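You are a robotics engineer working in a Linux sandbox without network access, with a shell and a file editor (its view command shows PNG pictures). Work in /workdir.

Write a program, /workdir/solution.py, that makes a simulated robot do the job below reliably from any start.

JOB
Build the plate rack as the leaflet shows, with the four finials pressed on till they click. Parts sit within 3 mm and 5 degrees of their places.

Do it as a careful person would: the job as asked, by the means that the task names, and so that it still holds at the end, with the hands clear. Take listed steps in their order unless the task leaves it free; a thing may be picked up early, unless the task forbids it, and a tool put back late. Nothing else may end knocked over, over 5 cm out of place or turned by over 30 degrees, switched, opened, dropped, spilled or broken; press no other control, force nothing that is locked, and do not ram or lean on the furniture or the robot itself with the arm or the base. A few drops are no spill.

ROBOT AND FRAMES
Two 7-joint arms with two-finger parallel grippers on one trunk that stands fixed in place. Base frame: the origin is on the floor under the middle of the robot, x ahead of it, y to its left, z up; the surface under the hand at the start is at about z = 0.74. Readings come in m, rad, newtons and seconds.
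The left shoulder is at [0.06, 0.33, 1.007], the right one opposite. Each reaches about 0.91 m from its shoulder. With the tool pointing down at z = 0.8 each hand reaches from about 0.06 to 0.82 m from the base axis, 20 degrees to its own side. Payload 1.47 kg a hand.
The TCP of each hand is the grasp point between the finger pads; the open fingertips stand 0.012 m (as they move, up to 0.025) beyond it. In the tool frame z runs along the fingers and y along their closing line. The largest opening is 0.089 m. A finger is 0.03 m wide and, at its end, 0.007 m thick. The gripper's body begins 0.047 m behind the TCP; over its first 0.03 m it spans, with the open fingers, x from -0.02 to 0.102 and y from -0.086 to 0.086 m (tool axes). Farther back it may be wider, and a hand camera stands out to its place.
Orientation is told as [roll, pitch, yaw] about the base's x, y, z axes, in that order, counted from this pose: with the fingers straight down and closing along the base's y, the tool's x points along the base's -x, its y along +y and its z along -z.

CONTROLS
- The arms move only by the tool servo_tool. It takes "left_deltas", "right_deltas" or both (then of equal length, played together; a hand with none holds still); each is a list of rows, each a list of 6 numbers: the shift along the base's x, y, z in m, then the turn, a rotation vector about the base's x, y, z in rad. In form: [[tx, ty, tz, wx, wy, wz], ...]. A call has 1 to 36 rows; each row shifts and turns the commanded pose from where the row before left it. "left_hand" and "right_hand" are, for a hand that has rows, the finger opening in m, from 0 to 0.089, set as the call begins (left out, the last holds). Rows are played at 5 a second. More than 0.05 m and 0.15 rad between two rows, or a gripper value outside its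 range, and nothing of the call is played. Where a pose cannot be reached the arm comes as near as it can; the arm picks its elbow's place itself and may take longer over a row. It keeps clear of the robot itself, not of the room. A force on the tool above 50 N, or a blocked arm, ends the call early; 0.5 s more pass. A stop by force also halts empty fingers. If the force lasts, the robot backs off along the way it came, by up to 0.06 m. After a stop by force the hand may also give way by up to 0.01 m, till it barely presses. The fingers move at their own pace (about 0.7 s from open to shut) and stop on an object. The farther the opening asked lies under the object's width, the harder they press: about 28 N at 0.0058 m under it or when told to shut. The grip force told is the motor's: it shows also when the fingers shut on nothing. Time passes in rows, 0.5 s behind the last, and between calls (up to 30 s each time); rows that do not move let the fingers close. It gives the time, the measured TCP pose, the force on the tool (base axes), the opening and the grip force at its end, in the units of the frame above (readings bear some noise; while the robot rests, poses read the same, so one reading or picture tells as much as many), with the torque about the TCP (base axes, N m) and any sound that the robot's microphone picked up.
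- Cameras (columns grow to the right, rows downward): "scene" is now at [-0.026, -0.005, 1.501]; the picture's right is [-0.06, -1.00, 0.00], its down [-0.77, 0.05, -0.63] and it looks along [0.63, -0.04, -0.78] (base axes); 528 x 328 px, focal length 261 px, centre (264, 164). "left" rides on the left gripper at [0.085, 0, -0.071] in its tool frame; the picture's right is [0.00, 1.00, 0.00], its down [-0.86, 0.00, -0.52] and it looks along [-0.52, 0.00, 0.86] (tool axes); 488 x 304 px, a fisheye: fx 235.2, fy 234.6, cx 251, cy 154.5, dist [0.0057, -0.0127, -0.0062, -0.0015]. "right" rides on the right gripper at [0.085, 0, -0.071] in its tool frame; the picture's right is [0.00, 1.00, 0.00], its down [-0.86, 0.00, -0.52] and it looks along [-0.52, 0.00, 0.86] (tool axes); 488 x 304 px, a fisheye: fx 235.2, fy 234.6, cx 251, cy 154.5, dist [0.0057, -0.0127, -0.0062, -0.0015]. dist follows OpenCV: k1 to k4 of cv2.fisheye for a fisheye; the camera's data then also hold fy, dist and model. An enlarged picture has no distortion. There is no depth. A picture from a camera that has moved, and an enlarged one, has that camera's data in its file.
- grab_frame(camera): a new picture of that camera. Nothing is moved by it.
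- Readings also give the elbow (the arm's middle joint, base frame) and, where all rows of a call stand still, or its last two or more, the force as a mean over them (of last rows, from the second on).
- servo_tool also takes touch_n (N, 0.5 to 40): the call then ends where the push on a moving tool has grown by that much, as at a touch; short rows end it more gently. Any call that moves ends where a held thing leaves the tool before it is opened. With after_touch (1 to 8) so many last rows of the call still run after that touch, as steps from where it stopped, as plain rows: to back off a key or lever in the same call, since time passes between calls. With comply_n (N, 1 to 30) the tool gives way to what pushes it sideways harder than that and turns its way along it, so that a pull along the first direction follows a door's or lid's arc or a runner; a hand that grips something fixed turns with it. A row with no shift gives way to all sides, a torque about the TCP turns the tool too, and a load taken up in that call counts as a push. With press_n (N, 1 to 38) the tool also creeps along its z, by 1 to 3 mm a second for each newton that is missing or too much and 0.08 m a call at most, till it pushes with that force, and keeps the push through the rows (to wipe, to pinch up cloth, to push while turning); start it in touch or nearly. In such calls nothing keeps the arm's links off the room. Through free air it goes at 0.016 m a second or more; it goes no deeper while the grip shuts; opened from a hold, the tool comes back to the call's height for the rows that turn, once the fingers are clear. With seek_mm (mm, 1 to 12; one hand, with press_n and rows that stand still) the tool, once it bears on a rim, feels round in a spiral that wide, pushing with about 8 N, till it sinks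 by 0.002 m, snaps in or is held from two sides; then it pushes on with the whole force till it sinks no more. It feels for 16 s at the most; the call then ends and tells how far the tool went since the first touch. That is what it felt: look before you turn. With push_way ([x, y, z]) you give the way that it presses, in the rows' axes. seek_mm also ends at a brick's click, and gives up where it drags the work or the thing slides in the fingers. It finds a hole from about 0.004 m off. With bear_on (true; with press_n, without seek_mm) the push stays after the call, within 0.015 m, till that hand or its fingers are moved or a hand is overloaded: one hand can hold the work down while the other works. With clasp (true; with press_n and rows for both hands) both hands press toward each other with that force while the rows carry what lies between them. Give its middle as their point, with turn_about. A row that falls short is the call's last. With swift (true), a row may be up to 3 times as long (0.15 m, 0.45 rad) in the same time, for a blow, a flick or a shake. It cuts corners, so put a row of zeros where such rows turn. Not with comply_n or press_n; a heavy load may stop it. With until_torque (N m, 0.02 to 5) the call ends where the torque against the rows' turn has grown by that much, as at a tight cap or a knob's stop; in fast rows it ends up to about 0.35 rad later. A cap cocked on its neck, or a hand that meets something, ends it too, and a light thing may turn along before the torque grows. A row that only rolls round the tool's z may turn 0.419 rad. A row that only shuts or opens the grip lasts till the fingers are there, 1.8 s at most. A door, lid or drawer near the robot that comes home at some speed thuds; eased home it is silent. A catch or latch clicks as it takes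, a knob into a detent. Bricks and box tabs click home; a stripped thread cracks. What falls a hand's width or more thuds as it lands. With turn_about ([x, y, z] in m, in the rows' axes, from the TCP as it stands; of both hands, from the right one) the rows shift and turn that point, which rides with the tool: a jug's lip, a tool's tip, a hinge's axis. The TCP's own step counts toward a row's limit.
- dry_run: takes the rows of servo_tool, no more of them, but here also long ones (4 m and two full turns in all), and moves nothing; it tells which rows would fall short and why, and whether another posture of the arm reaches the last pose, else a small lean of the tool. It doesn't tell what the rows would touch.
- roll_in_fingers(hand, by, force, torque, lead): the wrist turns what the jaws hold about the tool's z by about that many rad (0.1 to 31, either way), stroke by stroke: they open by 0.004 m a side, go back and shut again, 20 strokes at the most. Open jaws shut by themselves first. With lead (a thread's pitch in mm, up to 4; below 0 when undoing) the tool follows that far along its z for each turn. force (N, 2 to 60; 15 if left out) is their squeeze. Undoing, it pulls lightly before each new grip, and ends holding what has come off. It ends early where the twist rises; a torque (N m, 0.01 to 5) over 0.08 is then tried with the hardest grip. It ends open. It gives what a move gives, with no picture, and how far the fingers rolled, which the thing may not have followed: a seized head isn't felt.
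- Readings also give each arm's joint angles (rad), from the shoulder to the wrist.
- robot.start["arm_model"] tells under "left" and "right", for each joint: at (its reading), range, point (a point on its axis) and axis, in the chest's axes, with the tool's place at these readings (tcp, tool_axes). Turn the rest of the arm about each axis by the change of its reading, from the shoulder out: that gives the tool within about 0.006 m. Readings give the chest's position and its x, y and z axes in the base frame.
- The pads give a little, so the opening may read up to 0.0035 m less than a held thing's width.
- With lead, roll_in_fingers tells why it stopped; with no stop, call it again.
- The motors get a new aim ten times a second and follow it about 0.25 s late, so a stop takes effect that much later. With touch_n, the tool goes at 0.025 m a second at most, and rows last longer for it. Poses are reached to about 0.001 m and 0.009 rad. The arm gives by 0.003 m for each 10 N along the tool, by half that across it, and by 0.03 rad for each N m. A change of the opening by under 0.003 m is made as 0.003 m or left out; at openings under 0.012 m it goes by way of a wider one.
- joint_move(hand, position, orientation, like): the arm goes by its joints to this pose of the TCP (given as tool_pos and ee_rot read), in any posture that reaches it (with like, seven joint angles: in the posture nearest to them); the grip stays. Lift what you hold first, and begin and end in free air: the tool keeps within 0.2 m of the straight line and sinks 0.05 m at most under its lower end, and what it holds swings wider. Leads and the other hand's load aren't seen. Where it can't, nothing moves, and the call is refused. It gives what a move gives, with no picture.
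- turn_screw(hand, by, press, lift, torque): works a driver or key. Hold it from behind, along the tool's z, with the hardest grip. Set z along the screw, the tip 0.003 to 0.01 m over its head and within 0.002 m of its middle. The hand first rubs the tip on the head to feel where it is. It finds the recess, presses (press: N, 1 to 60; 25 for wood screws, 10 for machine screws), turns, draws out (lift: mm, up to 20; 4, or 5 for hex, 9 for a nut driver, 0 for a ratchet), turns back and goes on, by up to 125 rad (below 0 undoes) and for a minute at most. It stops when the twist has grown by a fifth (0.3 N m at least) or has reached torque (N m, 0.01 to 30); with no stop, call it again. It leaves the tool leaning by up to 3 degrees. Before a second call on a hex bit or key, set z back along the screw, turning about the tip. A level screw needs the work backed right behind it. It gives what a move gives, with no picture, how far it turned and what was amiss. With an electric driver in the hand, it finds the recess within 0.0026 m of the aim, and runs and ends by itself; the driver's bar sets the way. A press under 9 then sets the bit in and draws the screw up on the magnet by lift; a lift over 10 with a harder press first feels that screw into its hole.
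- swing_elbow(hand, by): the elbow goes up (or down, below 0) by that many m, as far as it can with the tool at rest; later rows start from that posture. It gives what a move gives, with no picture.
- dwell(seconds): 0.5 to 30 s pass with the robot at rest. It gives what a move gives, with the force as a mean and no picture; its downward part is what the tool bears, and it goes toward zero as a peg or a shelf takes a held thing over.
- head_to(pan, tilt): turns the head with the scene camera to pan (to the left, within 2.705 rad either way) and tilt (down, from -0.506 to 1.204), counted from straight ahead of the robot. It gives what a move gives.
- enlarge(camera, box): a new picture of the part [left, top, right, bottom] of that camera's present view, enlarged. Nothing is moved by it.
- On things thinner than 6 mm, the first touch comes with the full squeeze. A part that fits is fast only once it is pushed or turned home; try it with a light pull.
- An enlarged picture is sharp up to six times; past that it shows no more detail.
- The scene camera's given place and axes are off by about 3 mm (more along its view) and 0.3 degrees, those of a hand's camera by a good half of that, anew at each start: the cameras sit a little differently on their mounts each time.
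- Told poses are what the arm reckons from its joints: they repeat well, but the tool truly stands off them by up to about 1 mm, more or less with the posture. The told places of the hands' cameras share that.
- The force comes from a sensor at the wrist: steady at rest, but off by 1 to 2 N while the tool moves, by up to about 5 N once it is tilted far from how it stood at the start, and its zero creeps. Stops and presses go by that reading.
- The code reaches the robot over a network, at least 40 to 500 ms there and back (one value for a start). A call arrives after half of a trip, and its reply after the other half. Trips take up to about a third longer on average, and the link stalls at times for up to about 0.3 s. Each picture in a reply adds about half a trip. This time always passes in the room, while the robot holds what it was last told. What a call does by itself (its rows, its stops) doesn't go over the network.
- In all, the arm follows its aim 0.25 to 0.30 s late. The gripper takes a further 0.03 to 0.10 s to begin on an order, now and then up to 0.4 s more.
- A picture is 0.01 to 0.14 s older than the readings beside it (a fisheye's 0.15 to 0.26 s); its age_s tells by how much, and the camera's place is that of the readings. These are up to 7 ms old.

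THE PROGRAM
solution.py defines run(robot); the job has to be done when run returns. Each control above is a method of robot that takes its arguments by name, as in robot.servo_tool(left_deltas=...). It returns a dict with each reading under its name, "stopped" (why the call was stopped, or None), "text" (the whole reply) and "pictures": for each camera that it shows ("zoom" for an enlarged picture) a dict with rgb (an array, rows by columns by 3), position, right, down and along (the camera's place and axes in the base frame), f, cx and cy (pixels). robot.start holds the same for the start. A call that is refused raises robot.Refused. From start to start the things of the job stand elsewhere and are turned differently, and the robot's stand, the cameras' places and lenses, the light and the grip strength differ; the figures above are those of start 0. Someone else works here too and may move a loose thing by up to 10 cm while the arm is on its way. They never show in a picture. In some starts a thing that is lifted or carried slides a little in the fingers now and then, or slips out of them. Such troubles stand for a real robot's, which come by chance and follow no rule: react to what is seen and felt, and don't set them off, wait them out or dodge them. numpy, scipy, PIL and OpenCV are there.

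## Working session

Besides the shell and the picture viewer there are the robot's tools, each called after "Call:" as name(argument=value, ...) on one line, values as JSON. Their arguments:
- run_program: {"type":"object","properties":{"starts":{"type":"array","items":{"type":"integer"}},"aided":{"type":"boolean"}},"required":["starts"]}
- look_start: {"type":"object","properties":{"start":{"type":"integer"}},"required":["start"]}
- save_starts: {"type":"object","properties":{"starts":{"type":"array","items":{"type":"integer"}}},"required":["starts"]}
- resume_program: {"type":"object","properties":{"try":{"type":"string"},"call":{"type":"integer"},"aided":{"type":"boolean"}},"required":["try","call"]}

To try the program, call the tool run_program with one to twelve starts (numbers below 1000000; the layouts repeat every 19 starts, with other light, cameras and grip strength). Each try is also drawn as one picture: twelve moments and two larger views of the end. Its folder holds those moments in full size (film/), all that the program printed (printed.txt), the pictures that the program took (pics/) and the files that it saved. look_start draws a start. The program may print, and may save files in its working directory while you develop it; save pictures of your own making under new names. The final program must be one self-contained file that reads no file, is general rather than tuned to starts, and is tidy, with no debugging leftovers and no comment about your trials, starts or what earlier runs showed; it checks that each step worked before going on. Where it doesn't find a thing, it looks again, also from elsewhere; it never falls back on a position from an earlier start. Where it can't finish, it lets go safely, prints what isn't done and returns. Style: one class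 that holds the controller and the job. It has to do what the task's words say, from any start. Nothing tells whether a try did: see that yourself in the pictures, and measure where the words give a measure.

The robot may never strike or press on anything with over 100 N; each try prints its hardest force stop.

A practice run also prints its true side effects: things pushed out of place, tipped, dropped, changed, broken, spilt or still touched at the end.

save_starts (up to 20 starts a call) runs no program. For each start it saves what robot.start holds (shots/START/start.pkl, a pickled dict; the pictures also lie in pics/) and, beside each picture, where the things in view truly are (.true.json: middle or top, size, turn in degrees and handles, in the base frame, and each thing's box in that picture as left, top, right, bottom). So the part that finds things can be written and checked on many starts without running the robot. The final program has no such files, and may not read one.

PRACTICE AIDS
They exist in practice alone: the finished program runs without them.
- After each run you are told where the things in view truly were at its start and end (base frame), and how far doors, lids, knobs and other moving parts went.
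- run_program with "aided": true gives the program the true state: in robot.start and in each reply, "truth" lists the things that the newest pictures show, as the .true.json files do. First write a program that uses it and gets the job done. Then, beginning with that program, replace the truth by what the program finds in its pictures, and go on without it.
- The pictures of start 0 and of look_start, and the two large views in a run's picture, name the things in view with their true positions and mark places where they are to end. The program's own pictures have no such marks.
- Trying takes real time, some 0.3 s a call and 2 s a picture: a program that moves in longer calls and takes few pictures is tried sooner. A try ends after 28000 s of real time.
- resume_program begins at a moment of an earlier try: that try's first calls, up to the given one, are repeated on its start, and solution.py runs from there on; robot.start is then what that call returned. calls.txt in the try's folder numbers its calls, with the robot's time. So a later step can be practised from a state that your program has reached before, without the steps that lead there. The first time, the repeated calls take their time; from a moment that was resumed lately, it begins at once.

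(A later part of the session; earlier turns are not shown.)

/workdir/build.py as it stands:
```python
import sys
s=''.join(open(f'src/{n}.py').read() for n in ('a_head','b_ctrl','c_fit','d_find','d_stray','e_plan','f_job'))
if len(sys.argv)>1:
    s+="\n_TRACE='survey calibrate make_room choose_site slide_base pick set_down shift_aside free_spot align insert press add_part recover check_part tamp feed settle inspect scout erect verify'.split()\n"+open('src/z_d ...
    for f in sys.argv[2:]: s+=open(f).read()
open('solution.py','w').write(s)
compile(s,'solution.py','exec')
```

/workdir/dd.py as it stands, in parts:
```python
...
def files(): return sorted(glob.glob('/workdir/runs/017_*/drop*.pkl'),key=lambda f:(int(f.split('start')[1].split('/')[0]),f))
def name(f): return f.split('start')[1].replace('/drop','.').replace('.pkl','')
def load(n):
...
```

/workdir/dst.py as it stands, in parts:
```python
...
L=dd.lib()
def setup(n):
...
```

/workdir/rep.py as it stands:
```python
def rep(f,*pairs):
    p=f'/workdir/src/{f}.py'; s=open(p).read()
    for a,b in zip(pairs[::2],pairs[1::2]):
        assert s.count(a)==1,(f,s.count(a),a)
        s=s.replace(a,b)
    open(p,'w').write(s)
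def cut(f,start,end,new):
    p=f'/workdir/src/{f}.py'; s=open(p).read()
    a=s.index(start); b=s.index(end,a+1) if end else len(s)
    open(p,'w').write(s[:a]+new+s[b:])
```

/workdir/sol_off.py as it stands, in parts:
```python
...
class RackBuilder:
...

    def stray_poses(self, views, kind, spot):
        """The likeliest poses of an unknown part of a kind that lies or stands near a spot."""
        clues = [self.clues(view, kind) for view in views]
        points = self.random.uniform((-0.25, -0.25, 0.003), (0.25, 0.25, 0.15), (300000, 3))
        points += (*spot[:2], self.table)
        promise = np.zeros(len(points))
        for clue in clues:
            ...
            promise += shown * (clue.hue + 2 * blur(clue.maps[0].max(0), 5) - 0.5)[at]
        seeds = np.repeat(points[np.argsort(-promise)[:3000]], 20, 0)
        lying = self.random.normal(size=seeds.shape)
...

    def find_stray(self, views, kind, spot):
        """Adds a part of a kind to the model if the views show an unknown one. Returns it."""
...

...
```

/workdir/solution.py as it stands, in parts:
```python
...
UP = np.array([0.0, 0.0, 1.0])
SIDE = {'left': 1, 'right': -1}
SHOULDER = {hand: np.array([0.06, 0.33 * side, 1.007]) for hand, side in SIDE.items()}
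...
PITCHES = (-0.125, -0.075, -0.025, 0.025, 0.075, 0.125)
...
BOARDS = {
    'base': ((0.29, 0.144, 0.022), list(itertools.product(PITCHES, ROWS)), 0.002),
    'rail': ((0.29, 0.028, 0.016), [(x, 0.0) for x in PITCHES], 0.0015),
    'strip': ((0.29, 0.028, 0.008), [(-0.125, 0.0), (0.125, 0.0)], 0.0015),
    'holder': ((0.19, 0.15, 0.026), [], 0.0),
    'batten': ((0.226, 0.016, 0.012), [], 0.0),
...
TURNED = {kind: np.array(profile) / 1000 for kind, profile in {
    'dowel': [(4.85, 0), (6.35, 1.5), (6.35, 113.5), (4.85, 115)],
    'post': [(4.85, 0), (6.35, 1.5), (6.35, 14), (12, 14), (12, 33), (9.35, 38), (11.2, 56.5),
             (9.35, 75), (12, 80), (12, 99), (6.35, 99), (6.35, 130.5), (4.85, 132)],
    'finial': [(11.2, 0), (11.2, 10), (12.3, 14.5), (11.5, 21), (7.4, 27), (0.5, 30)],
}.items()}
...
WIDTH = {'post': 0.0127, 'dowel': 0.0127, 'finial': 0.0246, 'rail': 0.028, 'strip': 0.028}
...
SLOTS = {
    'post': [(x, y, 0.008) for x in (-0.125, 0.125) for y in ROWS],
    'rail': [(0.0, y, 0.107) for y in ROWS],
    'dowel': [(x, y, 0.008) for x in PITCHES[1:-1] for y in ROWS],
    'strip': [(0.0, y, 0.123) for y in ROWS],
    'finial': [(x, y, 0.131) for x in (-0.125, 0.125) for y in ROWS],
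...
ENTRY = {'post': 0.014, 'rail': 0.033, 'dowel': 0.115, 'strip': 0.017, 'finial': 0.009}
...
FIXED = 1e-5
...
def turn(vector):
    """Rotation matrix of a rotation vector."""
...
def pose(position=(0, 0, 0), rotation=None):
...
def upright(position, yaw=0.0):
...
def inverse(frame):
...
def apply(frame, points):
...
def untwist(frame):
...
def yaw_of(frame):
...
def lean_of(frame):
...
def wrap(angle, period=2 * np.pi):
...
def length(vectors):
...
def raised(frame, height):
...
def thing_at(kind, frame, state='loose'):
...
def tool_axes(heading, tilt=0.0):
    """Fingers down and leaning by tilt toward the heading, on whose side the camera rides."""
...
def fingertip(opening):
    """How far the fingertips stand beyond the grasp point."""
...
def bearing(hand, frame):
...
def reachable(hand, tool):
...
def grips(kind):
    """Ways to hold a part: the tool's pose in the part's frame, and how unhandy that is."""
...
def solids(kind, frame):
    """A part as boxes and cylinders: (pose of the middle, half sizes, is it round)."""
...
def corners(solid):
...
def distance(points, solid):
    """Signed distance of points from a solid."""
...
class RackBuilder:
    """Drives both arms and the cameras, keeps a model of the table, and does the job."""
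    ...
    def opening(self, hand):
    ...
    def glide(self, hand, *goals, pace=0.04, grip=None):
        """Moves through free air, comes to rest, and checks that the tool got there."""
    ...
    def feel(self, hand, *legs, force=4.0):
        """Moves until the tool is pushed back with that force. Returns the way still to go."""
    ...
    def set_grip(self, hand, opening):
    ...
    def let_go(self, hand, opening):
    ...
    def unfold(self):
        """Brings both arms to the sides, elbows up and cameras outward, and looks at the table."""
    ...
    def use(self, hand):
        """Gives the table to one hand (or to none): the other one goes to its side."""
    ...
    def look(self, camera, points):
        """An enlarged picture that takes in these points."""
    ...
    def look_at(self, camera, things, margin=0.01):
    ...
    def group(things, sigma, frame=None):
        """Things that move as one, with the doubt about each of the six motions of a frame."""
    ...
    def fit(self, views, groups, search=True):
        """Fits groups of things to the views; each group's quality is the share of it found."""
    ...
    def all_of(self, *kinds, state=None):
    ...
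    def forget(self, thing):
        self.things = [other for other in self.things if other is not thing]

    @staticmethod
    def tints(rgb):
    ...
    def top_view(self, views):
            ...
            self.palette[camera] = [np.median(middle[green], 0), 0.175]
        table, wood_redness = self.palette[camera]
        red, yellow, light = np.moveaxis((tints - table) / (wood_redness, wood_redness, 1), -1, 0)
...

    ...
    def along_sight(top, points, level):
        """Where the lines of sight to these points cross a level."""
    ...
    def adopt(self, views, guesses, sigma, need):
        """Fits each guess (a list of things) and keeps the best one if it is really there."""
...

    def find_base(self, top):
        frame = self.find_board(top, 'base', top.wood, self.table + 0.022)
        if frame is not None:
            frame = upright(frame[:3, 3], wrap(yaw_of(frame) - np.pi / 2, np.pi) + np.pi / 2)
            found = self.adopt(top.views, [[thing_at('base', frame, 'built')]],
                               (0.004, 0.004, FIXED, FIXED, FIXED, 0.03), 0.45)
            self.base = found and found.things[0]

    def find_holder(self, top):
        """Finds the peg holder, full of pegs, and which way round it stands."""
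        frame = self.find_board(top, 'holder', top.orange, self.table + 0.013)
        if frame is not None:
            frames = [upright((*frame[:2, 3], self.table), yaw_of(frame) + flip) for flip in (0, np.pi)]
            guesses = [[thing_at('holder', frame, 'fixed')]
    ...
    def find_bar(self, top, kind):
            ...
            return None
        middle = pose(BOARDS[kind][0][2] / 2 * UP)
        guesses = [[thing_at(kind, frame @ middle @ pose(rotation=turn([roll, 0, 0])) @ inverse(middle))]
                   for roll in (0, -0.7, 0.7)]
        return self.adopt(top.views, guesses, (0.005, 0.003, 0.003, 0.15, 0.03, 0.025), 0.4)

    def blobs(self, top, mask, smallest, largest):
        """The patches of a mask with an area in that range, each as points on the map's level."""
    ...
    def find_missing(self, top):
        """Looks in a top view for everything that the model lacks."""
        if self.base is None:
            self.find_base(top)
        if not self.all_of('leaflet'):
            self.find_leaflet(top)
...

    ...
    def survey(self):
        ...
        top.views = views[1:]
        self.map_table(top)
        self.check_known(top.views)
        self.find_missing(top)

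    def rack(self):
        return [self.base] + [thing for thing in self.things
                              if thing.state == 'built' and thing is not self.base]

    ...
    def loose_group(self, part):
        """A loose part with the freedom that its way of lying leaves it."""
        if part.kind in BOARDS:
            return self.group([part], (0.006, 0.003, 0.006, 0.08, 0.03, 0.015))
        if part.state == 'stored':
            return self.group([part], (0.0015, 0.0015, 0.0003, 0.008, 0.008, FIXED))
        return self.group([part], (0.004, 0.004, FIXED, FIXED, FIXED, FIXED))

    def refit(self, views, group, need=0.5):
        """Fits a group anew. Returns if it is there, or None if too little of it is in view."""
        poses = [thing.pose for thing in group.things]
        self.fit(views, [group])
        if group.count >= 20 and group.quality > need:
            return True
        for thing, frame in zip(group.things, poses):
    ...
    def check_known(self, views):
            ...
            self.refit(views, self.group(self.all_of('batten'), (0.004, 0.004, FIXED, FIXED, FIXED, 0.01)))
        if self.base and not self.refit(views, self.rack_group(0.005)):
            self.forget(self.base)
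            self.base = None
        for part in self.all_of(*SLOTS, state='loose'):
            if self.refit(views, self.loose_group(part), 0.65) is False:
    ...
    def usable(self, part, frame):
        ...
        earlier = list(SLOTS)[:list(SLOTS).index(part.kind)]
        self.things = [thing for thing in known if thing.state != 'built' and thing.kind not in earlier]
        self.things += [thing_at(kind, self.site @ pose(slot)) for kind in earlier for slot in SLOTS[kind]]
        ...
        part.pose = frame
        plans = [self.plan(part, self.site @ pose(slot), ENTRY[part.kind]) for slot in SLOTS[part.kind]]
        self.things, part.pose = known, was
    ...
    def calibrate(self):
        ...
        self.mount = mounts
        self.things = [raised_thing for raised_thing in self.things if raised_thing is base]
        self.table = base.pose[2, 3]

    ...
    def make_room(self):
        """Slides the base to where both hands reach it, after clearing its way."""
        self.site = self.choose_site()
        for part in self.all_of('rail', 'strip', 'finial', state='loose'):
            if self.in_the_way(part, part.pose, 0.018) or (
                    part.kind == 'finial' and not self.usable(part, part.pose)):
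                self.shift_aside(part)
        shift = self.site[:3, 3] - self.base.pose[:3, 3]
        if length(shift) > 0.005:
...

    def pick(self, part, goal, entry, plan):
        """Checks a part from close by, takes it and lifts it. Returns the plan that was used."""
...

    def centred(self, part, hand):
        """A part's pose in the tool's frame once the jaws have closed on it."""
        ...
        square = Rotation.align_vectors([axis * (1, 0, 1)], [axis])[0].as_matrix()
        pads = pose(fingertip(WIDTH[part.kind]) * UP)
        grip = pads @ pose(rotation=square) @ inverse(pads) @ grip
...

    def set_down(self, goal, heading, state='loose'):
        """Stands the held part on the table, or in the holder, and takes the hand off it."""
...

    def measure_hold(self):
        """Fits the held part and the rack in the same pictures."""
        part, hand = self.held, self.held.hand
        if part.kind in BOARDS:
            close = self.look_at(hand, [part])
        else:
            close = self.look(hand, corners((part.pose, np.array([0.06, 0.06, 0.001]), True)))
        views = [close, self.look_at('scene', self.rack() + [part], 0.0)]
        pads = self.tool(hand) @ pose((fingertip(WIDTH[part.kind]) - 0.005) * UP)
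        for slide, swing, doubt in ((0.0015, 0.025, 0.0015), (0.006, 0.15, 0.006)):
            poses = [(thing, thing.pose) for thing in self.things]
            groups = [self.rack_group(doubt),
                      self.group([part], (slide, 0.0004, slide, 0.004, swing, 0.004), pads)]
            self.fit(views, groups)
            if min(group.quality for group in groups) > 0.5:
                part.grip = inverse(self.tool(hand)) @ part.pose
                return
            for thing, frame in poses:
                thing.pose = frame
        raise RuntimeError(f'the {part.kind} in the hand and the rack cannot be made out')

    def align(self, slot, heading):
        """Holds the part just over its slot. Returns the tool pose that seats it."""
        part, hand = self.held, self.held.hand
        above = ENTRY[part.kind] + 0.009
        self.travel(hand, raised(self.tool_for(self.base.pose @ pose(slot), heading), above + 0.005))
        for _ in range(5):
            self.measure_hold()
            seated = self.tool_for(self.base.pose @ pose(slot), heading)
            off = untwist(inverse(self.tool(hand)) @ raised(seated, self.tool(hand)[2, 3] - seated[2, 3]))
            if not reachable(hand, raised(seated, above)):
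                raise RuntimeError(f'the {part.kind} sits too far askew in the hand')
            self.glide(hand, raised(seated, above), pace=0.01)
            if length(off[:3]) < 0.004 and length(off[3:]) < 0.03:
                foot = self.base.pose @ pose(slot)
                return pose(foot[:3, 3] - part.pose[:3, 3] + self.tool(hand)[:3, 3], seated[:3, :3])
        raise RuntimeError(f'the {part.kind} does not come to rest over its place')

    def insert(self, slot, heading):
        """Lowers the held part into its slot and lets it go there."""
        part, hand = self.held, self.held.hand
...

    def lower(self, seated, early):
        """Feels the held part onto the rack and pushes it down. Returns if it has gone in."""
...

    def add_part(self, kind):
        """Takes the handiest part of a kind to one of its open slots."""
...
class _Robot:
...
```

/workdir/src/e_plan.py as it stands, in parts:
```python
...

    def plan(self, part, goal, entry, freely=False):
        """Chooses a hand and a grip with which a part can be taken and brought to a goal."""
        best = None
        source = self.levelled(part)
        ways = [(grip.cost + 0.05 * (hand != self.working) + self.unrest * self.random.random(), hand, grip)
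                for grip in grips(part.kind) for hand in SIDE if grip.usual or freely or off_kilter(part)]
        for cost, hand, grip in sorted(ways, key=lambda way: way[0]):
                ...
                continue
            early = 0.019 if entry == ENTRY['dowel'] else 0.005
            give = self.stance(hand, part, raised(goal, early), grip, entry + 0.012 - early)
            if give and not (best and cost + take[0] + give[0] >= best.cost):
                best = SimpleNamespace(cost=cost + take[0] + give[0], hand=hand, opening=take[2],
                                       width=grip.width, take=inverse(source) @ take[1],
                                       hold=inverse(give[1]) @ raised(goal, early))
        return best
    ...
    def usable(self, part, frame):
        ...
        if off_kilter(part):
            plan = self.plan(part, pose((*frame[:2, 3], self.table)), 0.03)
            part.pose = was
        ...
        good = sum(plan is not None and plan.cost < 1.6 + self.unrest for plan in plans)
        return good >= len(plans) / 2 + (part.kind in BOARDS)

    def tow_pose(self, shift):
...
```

```bash
cd /workdir && cat > ed2.py <<'EOF'
from rep import *
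rep('e_plan',
'''    def plan(self, part, goal, entry, freely=False):
        """Chooses a hand and a grip with which a part can be taken and brought to a goal."""
        best = None
        source = self.levelled(part)
''','''    def plan(self, part, goal, aside=False):
        """Chooses a hand and a grip that bring a part to its place in the rack, or to one aside."""
        best, source = None, self.levelled(part)
        low = 0.019 if part.kind == 'dowel' and not aside else 0.005
        high = 0.012 + (0.03 if aside else ENTRY[part.kind])
''',
"if grip.usual or freely or off_kilter(part)]","if grip.usual or aside or off_kilter(part)]",
'''            early = 0.019 if entry == ENTRY['dowel'] else 0.005
            give = self.stance(hand, part, raised(goal, early), grip, entry + 0.012 - early)
''','''            give = self.stance(hand, part, raised(goal, low), grip, high - low)
''',"@ raised(goal, early))","@ raised(goal, low))",
"self.table)), 0.03)","self.table)), aside=True)",
"if thing.state != 'built' and thing.kind not in earlier]","if thing.kind not in ('base', *earlier)]",
"[self.plan(part, self.site @ pose(slot), ENTRY[part.kind]) for slot in SLOTS[part.kind]]",
"[self.plan(part, self.site @ pose(slot)) for slot in self.open_slots(part.kind)]",
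"        return good >= len(plans) / 2 + (part.kind in BOARDS)\n","        return good >= min(2, len(plans))\n")

# ---- finding
rep('d_find',
'''        self.things = [other for other in self.things if other is not thing]
''','''        self.things = [other for other in self.things if other is not thing]
        self.last_seen[thing.kind] = thing.pose
''',
"table, wood_redness = self.palette[camera]","table, wood_redness = self.palette.get(camera, self.palette['scene'])",
'''        if frame is not None:
            frame = upright(frame[:3, 3], wrap(yaw_of(frame) - np.pi / 2, np.pi) + np.pi / 2)
            found = self.adopt(top.views, [[thing_at('base', frame, 'built')]],
                               (0.004, 0.004, FIXED, FIXED, FIXED, 0.03), 0.45)
            self.base = found and found.things[0]
''','''        if frame is not None:
            yaw = yaw_of(rack[0].pose)
            move = upright(frame[:3, 3], wrap(yaw_of(frame) - yaw, np.pi) + yaw) @ inverse(rack[0].pose)
            for thing in rack:
                thing.pose = move @ thing.pose
            if self.adopt(top.views, [rack], (0.004, 0.004, FIXED, FIXED, FIXED, 0.03), 0.45):
                self.base = rack[0]
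                return
        self.things += rack * (self.base is not None)
        raise RuntimeError('the base is not to be seen')
''',
'''    def find_base(self, top):
''','''    def find_base(self, top):
        """Finds the base, with all that has been built on it."""
        rack = self.rack() if self.base else [thing_at('base', upright((0, 0, 0), np.pi / 2), 'built')]
        self.things = [thing for thing in self.things if thing.state not in ('built', 'started')]
''',
'''        if self.base is None:
            self.find_base(top)
        if not self.all_of('leaflet'):''','''        if not self.all_of('leaflet'):''',
'''        self.map_table(top)
        self.check_known(top.views)
        self.find_missing(top)
''','''        self.top = top
        self.map_table(top)
        if self.base is None or not self.refit(top.views, self.rack_group(0.005)):
            self.find_base(top)
        self.check_known(top.views)
        if self.site is None:
            self.find_missing(top)
''',
"if thing.state == 'built' and thing is not self.base]","if thing.state in ('built', 'started') and thing is not self.base]",
'''        if part.kind in BOARDS:
            return self.group([part], (0.006, 0.003, 0.006, 0.08, 0.03, 0.015))
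        if part.state == 'stored':
            return self.group([part], (0.0015, 0.0015, 0.0003, 0.008, 0.008, FIXED))
        return self.group([part], (0.004, 0.004, FIXED, FIXED, FIXED, FIXED))
''','''        if part.kind in BOARDS:
            return self.group([part], (0.006, 0.003, 0.006, 0.08, 0.03, 0.015))
        if part.state == 'stored':
            return self.group([part], (0.0015, 0.0015, 0.0003, 0.008, 0.008, FIXED))
        swing = (0.2 if part.kind == 'finial' else 0.03) if off_kilter(part) else FIXED
        return self.group([part], (0.004, 0.004, FIXED, FIXED, FIXED, swing), pose(centre_of(part)))

    def seat_group(self, part, doubt):
        """A part in its slot, of which only the height is in doubt, and a bar's slope."""
        slope = 5 * doubt if part.kind in BOARDS else 0.003
        return self.group([part], (0.0003, 0.0003, doubt, 0.003, slope, FIXED))
''',
'''        if self.base and not self.refit(views, self.rack_group(0.005)):
            self.forget(self.base)
            self.base = None
''','',
'''        middle = pose(BOARDS[kind][0][2] / 2 * UP)
        guesses = [[thing_at(kind, frame @ middle @ pose(rotation=turn([roll, 0, 0])) @ inverse(middle))]
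                   for roll in (0, -0.7, 0.7)]
''','''        guesses = [[thing_at(kind, frame @ about_middle(kind, turn([roll, 0, 0])))]
                   for roll in (0, -0.7, 0.7)]
''')

rep('d_stray',
'''    def stray_poses(self, views, kind, spot):''','''    def stray_poses(self, views, kind, spot, radius):''',
'''        points = self.random.uniform((-0.25, -0.25, 0.003), (0.25, 0.25, 0.15), (300000, 3))
        points += (*spot[:2], self.table)
''','''        points = self.random.uniform((-radius, -radius, 0.003), (radius, radius, 0.18), (300000, 3))
        points += (*spot[:2], self.table)
        points = points[points[:, 0] > self.table_edge - 0.02]
''',"np.argsort(-promise)[:3000]]","np.argsort(-promise)[:round(150 / radius ** 2 * min(1, (radius / 0.2) ** 2))]]")
rep('d_stray',"[:round(150 / radius ** 2 * min(1, (radius / 0.2) ** 2))]]","[:3000]]")
cut('d_stray','    def find_stray(',None,
'''    def find_stray(self, views, kind, spot, radius, need):
        """An unknown part of a kind that at least two of the views show, or None."""
        tried, found, known = [], [], self.things
        for middle, axes in self.stray_poses(views, kind, spot, radius):
            if len(tried) == 3 or any(length(middle - other) < 0.02 for other in tried):
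                continue
            tried.append(middle)
            if kind in BOARDS:
                turns = [axes.T @ turn([roll, 0, 0]) for roll in (0, -0.6, 0.6, np.pi / 2)]
                sigma = (0.006, 0.003, 0.003, 0.15, 0.02, 0.02)
            elif kind == 'finial':
                turns = [np.eye(3)] + [turn(yaw * UP) @ turn([0, np.pi / 2, 0])
                                       for yaw in np.arange(8) * np.pi / 4]
                sigma = (0.002, 0.002, 0.002, 0.15, 0.15, FIXED)
            else:
                turns = [axes[[1, 2, 0]].T @ turn([flip, 0, 0]) for flip in (0, np.pi)]
                sigma = (0.002, 0.002, 0.005, 0.03, 0.03, FIXED)
            guesses = [[thing_at(kind, pose(middle, axes) @ pose(-middle_of(kind)))] for axes in turns]
            found.append(self.adopt(views, guesses, sigma, need, pose(middle_of(kind))))
            self.things = known
        found = [group for group in found if group and group.support >= 2
                 and lowest(kind, group.things[0].pose) > self.table - 0.008]
        return max(found, key=lambda group: group.quality).things[0] if found else None

    def settle(self, part):
        """Corrects the pose of a part that was found, by what it must be resting on."""
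        kind = part.kind
        if part.pose[2, 2] < 0 and kind in REVERSIBLE:
            part.pose = part.pose @ flip_of(kind)
        if kind == 'finial' and lean_of(part.pose) < 0.6:
            part.pose = pose(centre_of(part) - middle_of(kind))
        if lowest(kind, part.pose) < self.table + 0.004:
            part.pose = raised(part.pose, self.table - lowest(kind, part.pose))
        for slot in self.open_slots(kind):
            place = self.base.pose @ pose(slot)
            off = apply(inverse(place), centre_of(part)) - middle_of(kind)
            depth = 0.002 if kind in BOARDS else ENTRY[kind] - 0.003
            askew = kind in BOARDS and abs(wrap(yaw_of(part.pose) - yaw_of(place), np.pi)) > 0.03
            if length(off[:2]) < 0.004 and -0.005 < off[2] < depth and lean_of(part.pose) < 0.08 and not askew:
                part.pose, part.state, part.slot = raised(place, off[2]), 'started', slot

    def scout(self, spot, radius):
        """Views of the ground round a spot: one by the head, and two from hands."""
        points = corners((pose(spot), np.array([radius, radius, 0.02]), True))
        self.use(None)
        views = [self.look('scene', points)]
        hands = sorted(SIDE, key=lambda hand: -length(spot - SHOULDER[hand]))
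        for off, hand in itertools.product((0, 0.9, -0.9), hands):
            tools = (self.vantage(hand, spot, off, np.arange(0.1, 1.2, 0.1), away + radius / 2)
                     for away in (0.2, 0.28, 0.36))
            tool = next((tool for tool in tools if tool is not None), None)
            if tool is not None and len(views) < 3:
                self.use(hand)
                self.travel(hand, tool, grip=0.089)
                views.append(self.look(hand, points))
        return views

    def likely_spots(self, kind):
        """Where a part was last seen, stray patches of its colour, hidden places, then everywhere."""
        top = self.top
        spots = [self.last_seen[kind][:3, 3]] if kind in self.last_seen else []
        spots += [blob.mean(0) for blob in self.blobs(top, getattr(top, COLOUR[kind]), 0.0001, 0.02)][:3]
        spots += [self.along_sight(top, thing.pose[:3, 3] + 0.1 * UP, self.table)
                  for thing in self.all_of('holder', 'base')]
        spots += [(x, y) for x in (self.table_edge + 0.13, self.table_edge + 0.42) for y in (0, 0.34, -0.34)]
        spots = np.array([(*spot[:2], self.table + 0.02) for spot in spots])
        return [spot for k, spot in enumerate(spots) if (length(spots[:k] - spot) > 0.07).all()]

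    def hunt(self, kind):
        """Searches the table for a missing part, and measures it from close by."""
        for spot in self.likely_spots(kind):
            part = self.find_stray(self.scout(spot, 0.2), kind, spot, 0.25, 0.55)
            if part is not None:
                spot, radius = centre_of(part), 0.17 if kind in BOARDS else 0.04 + middle_of(kind)[2]
                part = self.find_stray(self.scout(spot, radius), kind, spot, radius, 0.65)
            if part is not None:
                self.things.append(part)
                self.settle(part)
                return
        raise RuntimeError(f'a {kind} is nowhere to be seen')

    def take_stock(self):
        for kind, slots in SLOTS.items():
            while len(self.all_of(kind)) < len(slots):
                self.hunt(kind)
''')

# ---- job
rep('f_job',
"        self.things = [raised_thing for raised_thing in self.things if raised_thing is base]\n","        self.things = [base]\n",
'''        self.site = self.choose_site()
        for part in self.all_of('rail', 'strip', 'finial', state='loose'):
            if self.in_the_way(part, part.pose, 0.018) or (
                    part.kind == 'finial' and not self.usable(part, part.pose)):
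                self.shift_aside(part)
''','''        self.take_stock()
        self.site = self.choose_site()
        for part in self.all_of(*SLOTS, state='loose'):
            if self.in_the_way(part, part.pose, 0.018) or (
                    part.kind == 'finial' and not self.usable(part, part.pose)):
                self.shift_aside(part)
''')
cut('f_job','    def pick(','    def centred(',
'''    def pick(self, part, goal, plan, aside=False):
        """Checks a part from close by, takes it and lifts it."""
        for _ in range(3):
            hand, planned = plan.hand, self.levelled(part) @ plan.take
            self.use(hand)
            self.travel(hand, raised(planned, 0.05), grip=plan.opening)
            self.check_part(hand, part)
            take = self.levelled(part) @ plan.take
            if (length(untwist(inverse(planned) @ take) * (1, 1, 1, .1, .1, .1)) < 0.006
                    and self.clearance(take, plan.opening, [part]) > 0):
                break
            plan = self.plan(part, goal, aside)
            if plan is None:
                raise RuntimeError(f'a {part.kind} cannot be taken where it lies')
        else:
            raise RuntimeError(f'a {part.kind} does not hold still')
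        self.move(hand, (raised(take, 0.04), 0.01))
        if self.feel(hand, (raised(take, 0.006), 0.005), (take, 0.002), force=3.5) > 0.003:
            raise RuntimeError(f'the fingers met something on their way to a {part.kind}')
        if self.now['stopped']:
            self.move(hand, (raised(self.aim[hand], 0.0015), 0.002))
        self.set_grip(hand, 0.0)
        if abs(self.opening(hand) - plan.width) > 0.005:
            self.set_grip(hand, plan.opening)
            self.forget(part)
            raise RuntimeError(f'the fingers did not close on a {part.kind}')
        # Of the part's equivalent frames, the model keeps the one that is to meet the goal.
        part.pose, part.hand, part.width = take @ plan.hold, hand, plan.width
        self.held, part.state, part.grip = part, 'held', self.centred(part, hand)
        self.glide(hand, raised(self.aim[hand], 0.035), pace=0.012)

    def check_part(self, hand, part):
        """Measures a loose part from above."""
        views = [self.look_at(hand, [part], 0.03)]
        if part.kind in BOARDS or off_kilter(part):
            views.append(self.look_at('scene', [part], 0.03))
        if not self.refit(views, self.loose_group(part)):
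            self.forget(part)
            raise RuntimeError(f'a {part.kind} is not where it was seen')

''')
rep('f_job',"pads = pose(fingertip(WIDTH[part.kind]) * UP)","pads = pose(fingertip(part.width) * UP)")
cut('f_job','    def set_down(','    def measure_hold(',
'''    def set_down(self, spot):
        """Leaves the held part on the table and takes the hand off it."""
        part = self.held
        hand, down = part.hand, spot @ inverse(part.grip)
        self.travel(hand, raised(down, 0.025))
        self.feel(hand, (raised(down, 0.008), 0.005), (raised(down, -0.006), 0.002), force=2.5)
        self.let_go(hand, part.width + 0.01)
        part.pose = spot
        part.pose = self.levelled(part)
        back = self.aim[hand] @ pose(-0.025 * UP)
        self.glide(hand, back, self.drawn_in(hand, raised(back, 0.03)), pace=0.012)
        self.check_part(hand, part)

    def shift_aside(self, part, shun=None):
        """Moves a part to a free place from which it can be used. Returns if there was a way."""
        if self.any_take(part):
            for spot in self.free_spots(part, shun):
                plan = self.plan(part, spot, aside=True)
                if plan and self.usable(part, spot):
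                    self.pick(part, spot, plan, aside=True)
                    self.set_down(spot)
                    return True
        return False

    def put_away(self):
        """Leaves the held part on the nearest free place that its grip allows."""
        part = self.held
        grip = SimpleNamespace(pose=inverse(part.grip), width=part.width)
        for spot in self.free_spots(part):
            give = self.stance(part.hand, part, raised(spot, 0.005), grip, 0.03)
            if give:
                part.grip = inverse(give[1]) @ raised(spot, 0.005)
                return self.set_down(spot)
        raise RuntimeError(f'there is no free place for the {part.kind}')

    def dig_out(self, part):
        """Moves away a loose thing that keeps the hands from a part."""
        known = self.things
        others = [thing for thing in known if thing.state in ('loose', 'stored') and thing is not part]
        self.things = [thing for thing in known if not any(thing is other for other in others)]
        take = self.any_take(part)
        self.things = known
        if take:
            hand = np.concatenate([apply(raised(take[1], h), self.hand_skin(take[2])[0]) for h in (0, 0.03)])
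            gaps = [min(distance(hand, solid).min() for solid in solids(other.kind, other.pose))
                    for other in others]
            for k in np.argsort(gaps)[:4]:
                if gaps[k] < 0.02 and self.shift_aside(others[k], centre_of(part)):
                    return
        raise RuntimeError(f'no hand gets at a {part.kind}')

''')
cut('f_job','    def measure_hold(','    def lower(',
'''    def measure_hold(self):
        """Fits the held part and the rack in the same pictures."""
        part, hand = self.held, self.held.hand
        if part.kind in BOARDS:
            close = self.look_at(hand, [part])
        else:
            close = self.look(hand, corners((part.pose, np.array([0.06, 0.06, 0.001]), True)))
        views = [close, self.look_at('scene', self.rack() + [part], 0.0)]
        pads = self.tool(hand) @ pose((fingertip(part.width) - 0.005) * UP)
        for slide, swing, doubt in ((0.0015, 0.025, 0.0015), (0.006, 0.15, 0.006)):
            poses = [(thing, thing.pose) for thing in self.things]
            groups = [self.rack_group(doubt),
                      self.group([part], (slide, 0.0004, slide, 0.004, swing, 0.004), pads)]
            self.fit(views, groups)
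            if all(group.quality > 0.5 or group.count < 12 for group in groups):
                part.grip = inverse(self.tool(hand)) @ part.pose
                return
            for thing, frame in poses:
                thing.pose = frame
        raise RuntimeError(f'the {part.kind} in the hand and the rack cannot be made out')

    def align(self, slot):
        """Holds the part just over its slot. Returns the tool pose that seats it."""
        part, hand = self.held, self.held.hand
        above = ENTRY[part.kind] + 0.009
        self.travel(hand, raised(self.base.pose @ pose(slot) @ inverse(part.grip), above + 0.005))
        for _ in range(5):
            self.measure_hold()
            seated = self.base.pose @ pose(slot) @ inverse(part.grip)
            off = untwist(inverse(self.tool(hand)) @ raised(seated, self.tool(hand)[2, 3] - seated[2, 3]))
            if not reachable(hand, raised(seated, above)):
                raise RuntimeError(f'the {part.kind} sits too far askew in the hand')
            if length(off[:3]) > 0.008 or length(off[3:]) > 0.06:
                self.travel(hand, raised(seated, above + 0.005))
                continue
            self.glide(hand, raised(seated, above), pace=0.01)
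            if length(off[:3]) < 0.004 and length(off[3:]) < 0.03:
                foot = self.base.pose @ pose(slot)
                return pose(foot[:3, 3] - part.pose[:3, 3] + self.tool(hand)[:3, 3], seated[:3, :3])
        raise RuntimeError(f'the {part.kind} does not come to rest over its place')

    def insert(self, slot):
        """Lowers the held part into its slot, lets it go there and presses it home."""
        part, hand = self.held, self.held.hand
        for _ in range(4):
            seated = self.align(slot)
            over = self.aim[hand]
            lifts = np.arange(0, ENTRY[part.kind], 0.0005)
            early = next((lift for lift in lifts
                          if self.clearance(raised(seated, lift), part.width, [part]) > 0.0012), None)
            if early is None:
                raise RuntimeError(f'the fingers are in the way of the {part.kind}')
            if self.lower(seated, early):
                break
            self.glide(hand, over, pace=0.008)
        else:
            raise RuntimeError(f'the {part.kind} does not go into its place')
        self.let_go(hand, part.width + 0.009)
        part.pose, part.state, part.slot = self.base.pose @ pose(slot), 'started', slot
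        clear = raised(seated, max(ENTRY[part.kind] + 0.012, 0.04))
        self.move(hand, (raised(self.aim[hand], 0.008), 0.004), (clear, 0.015))
        if part.kind == 'dowel':
            part.pose = raised(part.pose, ENTRY['dowel'] - 0.004)
            self.tamp(part, 0.022)
        if part.kind == 'dowel' or (part.kind == 'finial' and not self.clicked):
            self.tamp(part)
        self.check_seat(part)

    def height_of(self, part):
        """How far the highest end of a part stands over its place."""
        place = self.base.pose @ pose(part.slot)
        ends = [(x, 0, 0) for x in (PITCHES[0], PITCHES[-1])] if part.kind in BOARDS else [(0, 0, 0)]
        return abs(apply(part.pose, ends)[:, 2] - place[2, 3]).max()

    def check_seat(self, part):
        """Counts a part as built if the pictures show it in its place. A dowel has been felt."""
        if part.kind != 'dowel':
            views = [self.look_at(camera, [part], 0.04) for camera in (self.working, 'scene')]
            self.refit(views, self.rack_group(0.001))
            if self.refit(views, self.seat_group(part, 0.003)) is False or self.height_of(part) > 0.003:
                raise RuntimeError(f'the {part.kind} does not sit in its place')
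        part.pose, part.state = self.base.pose @ pose(part.slot), 'built'

    def finish(self, part):
        """Looks again at a part whose seating went wrong, and presses it home if it is in its slot."""
        views = self.scout(centre_of(part), 0.17 if part.kind in BOARDS else 0.1)
        self.refit(views, self.rack_group())
        doubt = 0.015 if part.kind == 'dowel' else 0.005
        if not self.refit(views, self.seat_group(part, doubt), 0.6):
            return self.forget(part)
        if part.kind in BOARDS and self.height_of(part) > 0.003:
            part.state = 'loose'
            return None
        if part.kind == 'dowel' and 0.009 < self.height_of(part) < 0.018:
            self.straighten(part)
        if part.kind == 'dowel' and self.height_of(part) > 0.03:
            self.tamp(part, 0.022)
        if part.kind in TURNED:
            self.tamp(part)
        part.pose, part.state = self.base.pose @ pose(part.slot), 'built'
        return None

    def straighten(self, part):
        """Pinches a dowel's top from two sides, so that its foot swings over the base's hole."""
        for off in (-0.8, 0.8):
            for tilt, hand in itertools.product((0.1, 0.3, 0.5), SIDE):
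                axes = tool_axes(bearing(hand, part.pose) + off, tilt)
                tool = pose(apply(part.pose, 0.105 * UP) - axes @ (-0.015, 0, fingertip(0.013)), axes)
                tool = pose(axes @ (-0.008, 0, 0) * (1, 1, 0)) @ tool
                if reachable(hand, raised(tool, 0.03)) and self.clearance(tool, 0.02, [part]) > 0.001:
                    self.use(hand)
                    self.travel(hand, raised(tool, 0.03), grip=0.02)
                    self.feel(hand, (tool, 0.004), force=3.0)
                    self.set_grip(hand, 0.0)
                    self.set_grip(hand, 0.02)
                    self.glide(hand, raised(tool, 0.03), pace=0.01)
                    break

''')
cut('f_job','    def add_part(',None,
'''    def best_way(self, part):
        """The cheapest plan that takes a part, as it lies, to an open slot: (plan, slot) or None."""
        askew = abs(roll_of(part.pose)) > 0.2 if part.kind in BOARDS else off_kilter(part)
        if askew and part.kind not in ('post', 'dowel'):
            return None
        slots = sorted(self.open_slots(part.kind), key=lambda slot: (slot[1], slot[0]))
        ways = ((self.plan(part, self.base.pose @ pose(slot)), slot) for slot in slots)
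        ways = (way for way in ways if way[0])
        return min(ways, key=lambda way: way[0].cost, default=None) if part.kind == 'finial' else next(ways, None)

    def is_on_rack(self, part):
        points = self.part_skin(part.kind, part.pose) * (1, 1, 0) + self.table * UP
        return distance(points, solids('base', self.base.pose)[0]).min() < 0.002

    def add_part(self, kind):
        """Takes the handiest part of a kind to an open slot, or does what that needs first."""
        self.take_stock()
        for part in self.all_of(*SLOTS, state='started'):
            return self.finish(part)
        if length(self.site[:2, 3] - self.base.pose[:2, 3]) > 0.025:
            return self.make_room()

        def rank(part):
            if kind in ('post', 'dowel'):
                return not self.is_on_rack(part), part.state == 'stored', part.pose[:2, 3] @ (1, 0.2)
            way = self.best_way(part)
            return not self.is_on_rack(part), way[0].cost if way else np.inf

        parts = sorted((part for part in self.all_of(kind) if part.state != 'built'), key=rank)
        for part in parts:
            way = self.best_way(part)
            if way:
                self.pick(part, self.base.pose @ pose(way[1]), way[0])
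                return self.insert(way[1])
            if self.shift_aside(part):
                return None
        return self.dig_out(parts[0])

    def recover(self):
        """Takes the working hand out of the way after a failed step, and looks at the table anew."""
        hand = self.working
        if hand is not None:
            self.aim[hand] = self.tool(hand)
            if self.held is None and 0.003 < self.opening(hand) < 0.03:
                self.set_grip(hand, self.opening(hand) + 0.004)
            self.glide(hand, self.drawn_in(hand, raised(self.aim[hand], 0.05)), pace=0.012)
        self.survey()
        if self.held is not None:
            self.put_away()

    def persist(self, step, tries=6):
        """Does a step; if it fails, recovers and does it again, in ever more varied ways."""
        for attempt in range(tries):
            self.unrest = 0.4 * max(0, attempt - 1)
            try:
                if attempt:
                    self.recover()
                return step()
            except (RuntimeError, self.robot.Refused) as trouble:
                print(f'Trouble: {trouble}.')
        raise RuntimeError('the same step failed again and again')

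    def get_ready(self):
        if self.base is None:
            self.survey()
        self.calibrate()

    def build(self):
        self.unfold()
        self.persist(self.get_ready)
        self.persist(self.survey)
        self.persist(self.make_room)
        self.assemble()

    def assemble(self):
        for kind, slots in SLOTS.items():
            for _ in range(2 * len(slots) + 16):
                if self.open_slots(kind):
                    self.persist(lambda: self.add_part(kind))
            if self.open_slots(kind):
                raise RuntimeError(f'a {kind} cannot be brought to its place')
        self.use(None)


def run(robot):
    RackBuilder(robot).build()
''')
rep('e_plan','''    def plan(self, part, goal, aside=False):''','''    def any_take(self, part):
        """The handiest way to take a part, wherever it is to go: (cost, tool, opening) or None."""
        takes = (self.stance(hand, part, self.levelled(part), grip, 0.05, taking=True)
                 for grip in sorted(grips(part.kind), key=lambda grip: grip.cost) for hand in SIDE)
        return next(filter(None, takes), None)

    def plan(self, part, goal, aside=False):''')
EOF
python3 ed2.py && python3 build.py && python3 -m pyflakes solution.py 2>/dev/null; grep -n "roll_of\|WIDTH\[" src/[b-f]*.py
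```

```text
src/e_plan.py:125:        roll = roll_of(part.pose)
src/f_job.py:406:        askew = abs(roll_of(part.pose)) > 0.2 if part.kind in BOARDS else off_kilter(part)
```

```bash
cd /workdir && cat > ed3.py <<'EOF'
from rep import *
cut('f_job','        for off in (-0.8, 0.8):\n            for tilt, hand','    def lower(',
'''        for spin in (-2, 2):
            tools = ((hand, twins('dowel', part.pose, bearing(hand, part.pose))[spin] @ grip.pose)
                     for grip in grips('dowel') if grip.usual for hand in SIDE)
            for hand, tool in tools:
                if reachable(hand, raised(tool, 0.03)) and self.clearance(tool, 0.02, [part]) > 0:
                    self.use(hand)
                    self.travel(hand, raised(tool, 0.03), grip=0.02)
                    self.feel(hand, (tool, 0.004), force=3.0)
                    self.set_grip(hand, 0.0)
                    self.set_grip(hand, 0.02)
                    self.glide(hand, raised(tool, 0.03), pace=0.01)
                    break

''')
cut('f_job','    def check_seat(','    def finish(',
'''    def check_seat(self, part):
        """Counts a part as built if the pictures show it in its place."""
        views = [self.look_at(camera, [part], 0.04) for camera in (self.working, 'scene')]
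        self.refit(views, self.rack_group(0.001))
        doubt = FIXED if part.kind == 'dowel' else 0.003
        if self.refit(views, self.seat_group(part, doubt), 0.4) is False or self.height_of(part) > 0.003:
            raise RuntimeError(f'the {part.kind} does not sit in its place')
        part.pose, part.state = self.base.pose @ pose(part.slot), 'built'

''')
rep('f_job',"""            return self.make_room()

""","""            return self.make_room()
        self.site = self.base.pose

""")
EOF
python3 ed3.py && python3 build.py && cat > dpl.py <<'EOF'
import dd,sys,numpy as np,time,pickle,os
from dst import *
NEED=dict(post=4,rail=2,dowel=8,strip=2,finial=4)
def tl(t): return 'h%.0f t%.0f r%.0f'%(np.degrees(L.heading_of(t)),np.degrees(np.arctan2(t[2,0],-t[2,2])),np.degrees(np.arcsin(t[2,1])))
for st in sys.argv[1:]:
    for n in [dd.name(f) for f in dd.files() if dd.name(f).split('.')[0]==st or dd.name(f)==st]:
        d,S,c,vs=setup(n); kind=d['kind']; S.last_seen={}; S.unrest=0
        f=f'data/stray{n}.pkl'
        if not os.path.exists(f): pickle.dump(S.find_stray(vs,kind,c,0.25,0.6),open(f,'wb'))
        p=pickle.load(open(f,'rb'))
        if p is None: print(n,kind,'none'); continue
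        S.things.append(p); S.settle(p); t=time.time(); out=[]
        def pick(part,goal,plan,aside=False):
            out.append('%s %s c%.2f w%.0f take %s give %s -> %s l%.0f'%('' if part is p else 'OTHER '+part.kind,plan.hand[0],plan.cost,plan.width*1000,tl(S.levelled(part)@plan.take),tl(goal@L.inverse(plan.hold)),goal[:2,3] if aside else 'slot',np.degrees(L.lean_of(goal)))); S.cur=part
        def set_down(spot): S.cur.pose=spot; S.cur.pose=S.levelled(S.cur); S.cur.state='loose'
        S.pick,S.set_down=pick,set_down
        head='%s %s %s l%.0f z%.0f %s'%(n,kind,L.centre_of(p),np.degrees(L.lean_of(p.pose)),1000*(L.lowest(kind,p.pose)-S.table),p.state)
        try:
            for _ in range(7):
                w=S.best_way(p)
                if w: pick(p,S.base.pose@L.pose(w[1]),w[0]); break
                if not S.shift_aside(p): S.dig_out(p)
        except RuntimeError as e: out.append(str(e))
        print(head,'%.0fs'%(time.time()-t),'|'.join(out),flush=True)
EOF
(timeout 560 python3 dpl.py 0 1 2 4 6 > /tmp/a.txt 2>&1 &  timeout 560 python3 dpl.py 9 10 11 13 16 > /tmp/b.txt 2>&1; wait); cat /tmp/a.txt /tmp/b.txt | cut -c1-330
```

```text
0.0 post [0.702 0.322 0.818] l0 z12 loose 0s  l c0.00 w13 take h-1 t20 r-0 give h-41 t20 r-0 -> slot l0
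0.1 finial [0.465 0.146 0.752] l97 z0 loose 4s  l c1.55 w25 take h-14 t-8 r0 give h-90 t-0 r0 -> [0.453 0.165] l90| l c1.67 w25 take h-90 t-24 r0 give h-92 t66 r0 -> [0.453 0.15 ] l0| l c0.00 w25 take h-25 t0 r0 give h-21 t0 r0 -> slot l0
0.2 post [0.688 0.228 0.777] l88 z23 loose 3s OTHER dowel l c0.00 w13 take h-1 t20 r-0 give h11 t20 r0 -> [0.663 0.45 ] l0| l c1.74 w13 take h73 t-25 r0 give h-41 t63 r-0 -> slot l0
0.3 rail [ 0.736 -0.155  0.748] l1 z0 loose 0s  r c1.24 w28 take h7 t26 r0 give h90 t26 r0 -> slot l0
0.4 finial [ 0.542 -0.054  0.752] l91 z0 loose 0s no hand gets at a finial
0.5 strip [ 0.716 -0.358  0.756] l0 z12 loose 0s  r c0.24 w28 take h14 t-0 r0 give h90 t-0 r0 -> slot l0
1.0 dowel none
1.1 finial [0.428 0.285 0.753] l88 z0 loose 0s no hand gets at a finial
1.2 dowel [0.664 0.228 0.767] l68 z0 loose 21s  l c2.39 w13 take h-56 t4 r21 give h94 t-63 r-0 -> [0.513 0.36 ] l0| l c0.00 w13 take h4 t20 r0 give h-27 t20 r-0 -> slot l0
1.3 strip [0.659 0.011 0.755] l62 z0 loose 1s  l c0.86 w28 take h-135 t0 r-0 give h-90 t0 r0 -> [ 0.543 -0.21 ] l0| l c0.16 w28 take h-90 t0 r0 give h-87 t-0 r0 -> slot l0
1.4 dowel [ 0.696 -0.097  0.747] l90 z0 loose 8s  r c1.91 w13 take h-8 t27 r-0 give h-41 t-63 r0 -> [ 0.543 -0.09 ] l0| l c0.00 w13 take h-41 t20 r0 give h-27 t20 r-0 -> slot l0
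1.5 finial [0.428 0.285 0.753] l89 z0 loose 0s no hand gets at a finial
1.6 dowel [0.601 0.583 0.762] l73 z0 loose 6s  l c1.81 w13 take h87 t-32 r-0 give h13 t74 r-0 -> slot l0
2.0 post [0.584 0.109 0.775] l93 z22 loose 1s  l c1.97 w24 take h-97 t-30 r-0 give h-43 t63 r0 -> slot l0
2.1 finial [0.456 0.07  0.752] l85 z0 loose 1s OTHER finial r c0.29 w25 take h-19 t0 r0 give h63 t0 r0 -> [0.271 0.09 ] l0| l c2.00 w25 take h-141 t-19 r0 give h10 t66 r-0 -> [0.451 0.06 ] l0| r c0.00 w25 take h45 t0 r0 give h21 t-0 r0 -> slot l0
2.2 post [0.597 0.242 0.831] l0 z25 loose 0s  l c0.01 w13 take h-9 t20 r0 give h-43 t20 r0 -> slot l0
2.3 rail [ 0.437 -0.205  0.748] l1 z0 loose 0s  r c0.10 w28 take h80 t-0 r-0 give h83 t-0 r-0 -> slot l0
2.5 strip [ 0.747 -0.182  0.759] l35 z0 loose 1s  r c0.51 w28 take h68 t-3 r0 give h90 t0 r0 -> [ 0.361 -0.18 ] l0| l c0.35 w28 take h-90 t0 r0 give h-97 t0 r0 -> slot l0
4.0 dowel [0.669 0.368 0.773] l89 z26 loose 75s OTHER dowel l c0.00 w13 take h9 t20 r-0 give h22 t20 r0 -> [0.663 0.57 ] l0| l c2.18 w13 take h39 t-1 r0 give h90 t-0 r-0 -> [0.513 0.448] l90| l c1.88 w13 take h90 t-27 r-0 give h13 t63 r-0 -> slot l0
4.1 finial [0.395 0.247 0.755] l0 z0 loose 0s  r c0.15 w25 take h82 t0 r0 give h35 t0 r-0 -> slot l0
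4.2 dowel [ 0.767 -0.014  0.746] l90 z0 loose 3s  r c1.86 w13 take h80 t44 r0 give h-20 t-46 r0 -> [ 0.513 -0.12 ] l0| l c0.00 w13 take h-45 t20 r0 give h-28 t20 r-0 -> slot l0
4.3 strip [0.578 0.114 0.757] l86 z-0 loose 2s no hand gets at a strip
4.4 dowel [0.525 0.288 0.746] l90 z0 loose 7s  l c1.93 w13 take h39 t-16 r0 give h-67 t74 r0 -> [0.513 0.33 ] l0| l c0.00 w13 take h0 t20 r0 give h-28 t20 r-0 -> slot l0
4.6 dowel [0.522 0.291 0.746] l90 z0 loose 6s  l c2.24 w13 take h39 t-16 r-0 give h-67 t74 r0 -> [0.513 0.33 ] l0| l c0.00 w13 take h0 t20 r0 give h-28 t20 r-0 -> slot l0
6.0 post [0.592 0.269 0.774] l95 z19 loose 48s  l c2.58 w24 take h-86 t-6 r-22 give h90 t-0 r0 -> [0.691 0.294] l90| l c1.47 w13 take h90 t-27 r0 give h-37 t63 r-0 -> slot l0
6.1 finial [ 0.412 -0.051  0.752] l99 z0 loose 4s  r c1.38 w25 take h18 t-9 r0 give h45 t-0 r0 -> [ 0.41  -0.041] l90| r c1.51 w25 take h45 t-24 r0 give h-5 t66 r0 -> [ 0.421 -0.03 ] l0| l c0.00 w25 take h-45 t0 r0 give h-12 t0 r-0 -> slot l0
6.2 post [0.582 0.423 0.778] l90 z27 loose 25s  l c2.76 w24 take h47 t-25 r-0 give h90 t-25 r-0 -> [0.691 0.486] l90| l c1.57 w13 take h-90 t-27 r0 give h-37 t63 r-0 -> slot l0
6.4 finial none
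9.0 dowel [0.641 0.217 0.797] l1 z0 loose 0s  l c0.10 w13 take h11 t19 r-0 give h-28 t20 r-0 -> slot l0
9.1 finial none
9.2 dowel [0.661 0.222 0.746] l90 z0 loose 27s OTHER dowel l c0.00 w13 take h4 t20 r-0 give h7 t20 r-0 -> [0.562 0.39 ] l0|OTHER dowel l c0.00 w13 take h0 t20 r-0 give h13 t20 r0 -> [0.562 0.45 ] l0| l c1.73 w13 take h75 t-16 r0 give h-45 t74 r0 -> [0.562 0.33 ] l0| l c0.00 w13 take h0 t20 r0 give h-28 t20 r-0 -> slot l0
9.3 strip [0.51  0.099 0.866] l0 z123 started 0s  l c0.05 w28 take h-87 t-0 r-0 give h-87 t-0 r-0 -> slot l0
9.4 dowel [0.704 0.447 0.771] l89 z24 loose 8s  l c2.68 w13 take h25 t43 r-0 give h111 t-46 r-0 -> [0.682 0.57 ] l0| l c0.00 w13 take h21 t20 r0 give h-28 t20 r-0 -> slot l0
9.5 finial none
9.6 dowel [0.705 0.448 0.771] l89 z25 loose 8s  l c2.59 w13 take h25 t44 r-0 give h111 t-46 r-0 -> [0.682 0.57 ] l0| l c0.00 w13 take h21 t20 r0 give h-28 t20 r-0 -> slot l0
10.0 dowel [0.751 0.178 0.765] l70 z0 loose 3s  l c2.38 w13 take h8 t7 r-0 give h-148 t-63 r-0 -> slot l0
10.1 finial [0.394 0.271 0.763] l88 z11 loose 1s  r c1.83 w25 take h133 t-22 r22 give h62 t66 r0 -> [0.393 0.3  ] l0| r c0.25 w25 take h62 t11 r0 give h50 t11 r-0 -> slot l0
10.2 dowel [0.748 0.179 0.747] l89 z0 loose 2s  l c2.29 w13 take h5 t26 r-0 give h-148 t-63 r-0 -> slot l0
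10.3 strip [ 0.626 -0.079  0.745] l4 z0 loose 3s no hand gets at a strip
10.4 dowel [0.747 0.18  0.749] l87 z0 loose 2s  l c2.29 w13 take h5 t24 r-0 give h-148 t-63 r-0 -> slot l0
10.5 finial none
10.6 dowel [0.53  0.388 0.746] l90 z0 loose 7s  l c1.69 w13 take h83 t-27 r-0 give h-67 t63 r0 -> [0.513 0.33 ] l0| l c0.00 w13 take h0 t20 r0 give h-29 t20 r0 -> slot l0
11.0 dowel [0.539 0.341 0.767] l68 z0 loose 22s  l c3.00 w13 take h73 t3 r41 give h13 t63 r-0 -> slot l0
11.1 finial [0.278 0.139 0.752] l88 z0 loose 0s  l c1.99 w25 take h-99 t-23 r0 give h55 t66 r0 -> [0.316 0.15 ] l0| r c0.00 w25 take h62 t0 r0 give h36 t0 r-0 -> slot l0
11.2 dowel [0.539 0.341 0.766] l68 z0 loose 19s  l c2.26 w13 take h85 t-3 r21 give h13 t63 r-0 -> slot l0
11.3 strip [ 0.603 -0.119  0.756] l0 z12 loose 0s  r c0.39 w28 take h21 t0 r-0 give h93 t0 r0 -> slot l0
11.4 dowel [0.539 0.341 0.766] l68 z0 loose 18s  l c2.26 w13 take h86 t-4 r21 give h13 t63 r-0 -> slot l0
11.5 finial [0.722 0.434 0.755] l0 z0 loose 0s  l c0.00 w25 take h9 t0 r0 give h-8 t0 r-0 -> slot l0
11.6 dowel [0.539 0.34  0.766] l68 z0 loose 0s  l c1.15 w13 take h85 t-29 r21 give h-27 t37 r-0 -> slot l0
13.1 finial [0.682 0.179 0.751] l95 z0 loose 0s  l c2.59 w25 take h-88 t-29 r0 give h-93 t66 r-0 -> [0.693 0.3  ] l0| l c0.00 w25 take h-3 t0 r0 give h-37 t0 r-0 -> slot l0
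13.2 post [0.571 0.281 0.805] l0 z0 loose 0s  l c0.00 w13 take h-5 t20 r0 give h-37 t20 r-0 -> slot l0
13.3 rail [ 0.583 -0.061  0.748] l3 z0 loose 1s no hand gets at a rail
13.4 finial none
16.0 post [0.679 0.378 0.779] l90 z26 loose 13s OTHER dowel l c0.12 w13 take h0 t20 r-0 give h8 t20 r0 -> [0.483 0.39 ] l0|OTHER dowel l c0.00 w13 take h0 t20 r-0 give h15 t20 r0 -> [0.513 0.45 ] l0|OTHER dowel l c0.00 w13 take h5 t20 r-0 give h22 t20 r0 -> [0.663 0.57 ] l0| l c2.55 w13 take h75 t15 r-0 give h-127 t-74 r-0 -> sl
16.1 finial [ 0.503 -0.003  0.777] l0 z21 loose 0s  l c0.00 w25 take h-37 t0 r0 give h-9 t0 r-0 -> slot l0
16.2 post [0.787 0.438 0.761] l103 z0 loose 1s no hand gets at a post
16.3 rail [ 0.462 -0.059  0.749] l0 z0 loose 0s  l c0.09 w28 take h-91 t-0 r0 give h-90 t-0 r-0 -> slot l0
16.4 finial [0.344 0.372 0.753] l93 z0 loose 0s  l c1.60 w25 take h7 t-27 r0 give h96 t66 r0 -> [0.363 0.36 ] l0| r c0.44 w25 take h66 t11 r0 give h36 t11 r-0 -> slot l0
16.5 strip [ 0.66  -0.075  0.77 ] l3 z22 loose 0s  l c0.31 w28 take h-24 t1 r-0 give h-90 t-0 r-0 -> slot l0
```

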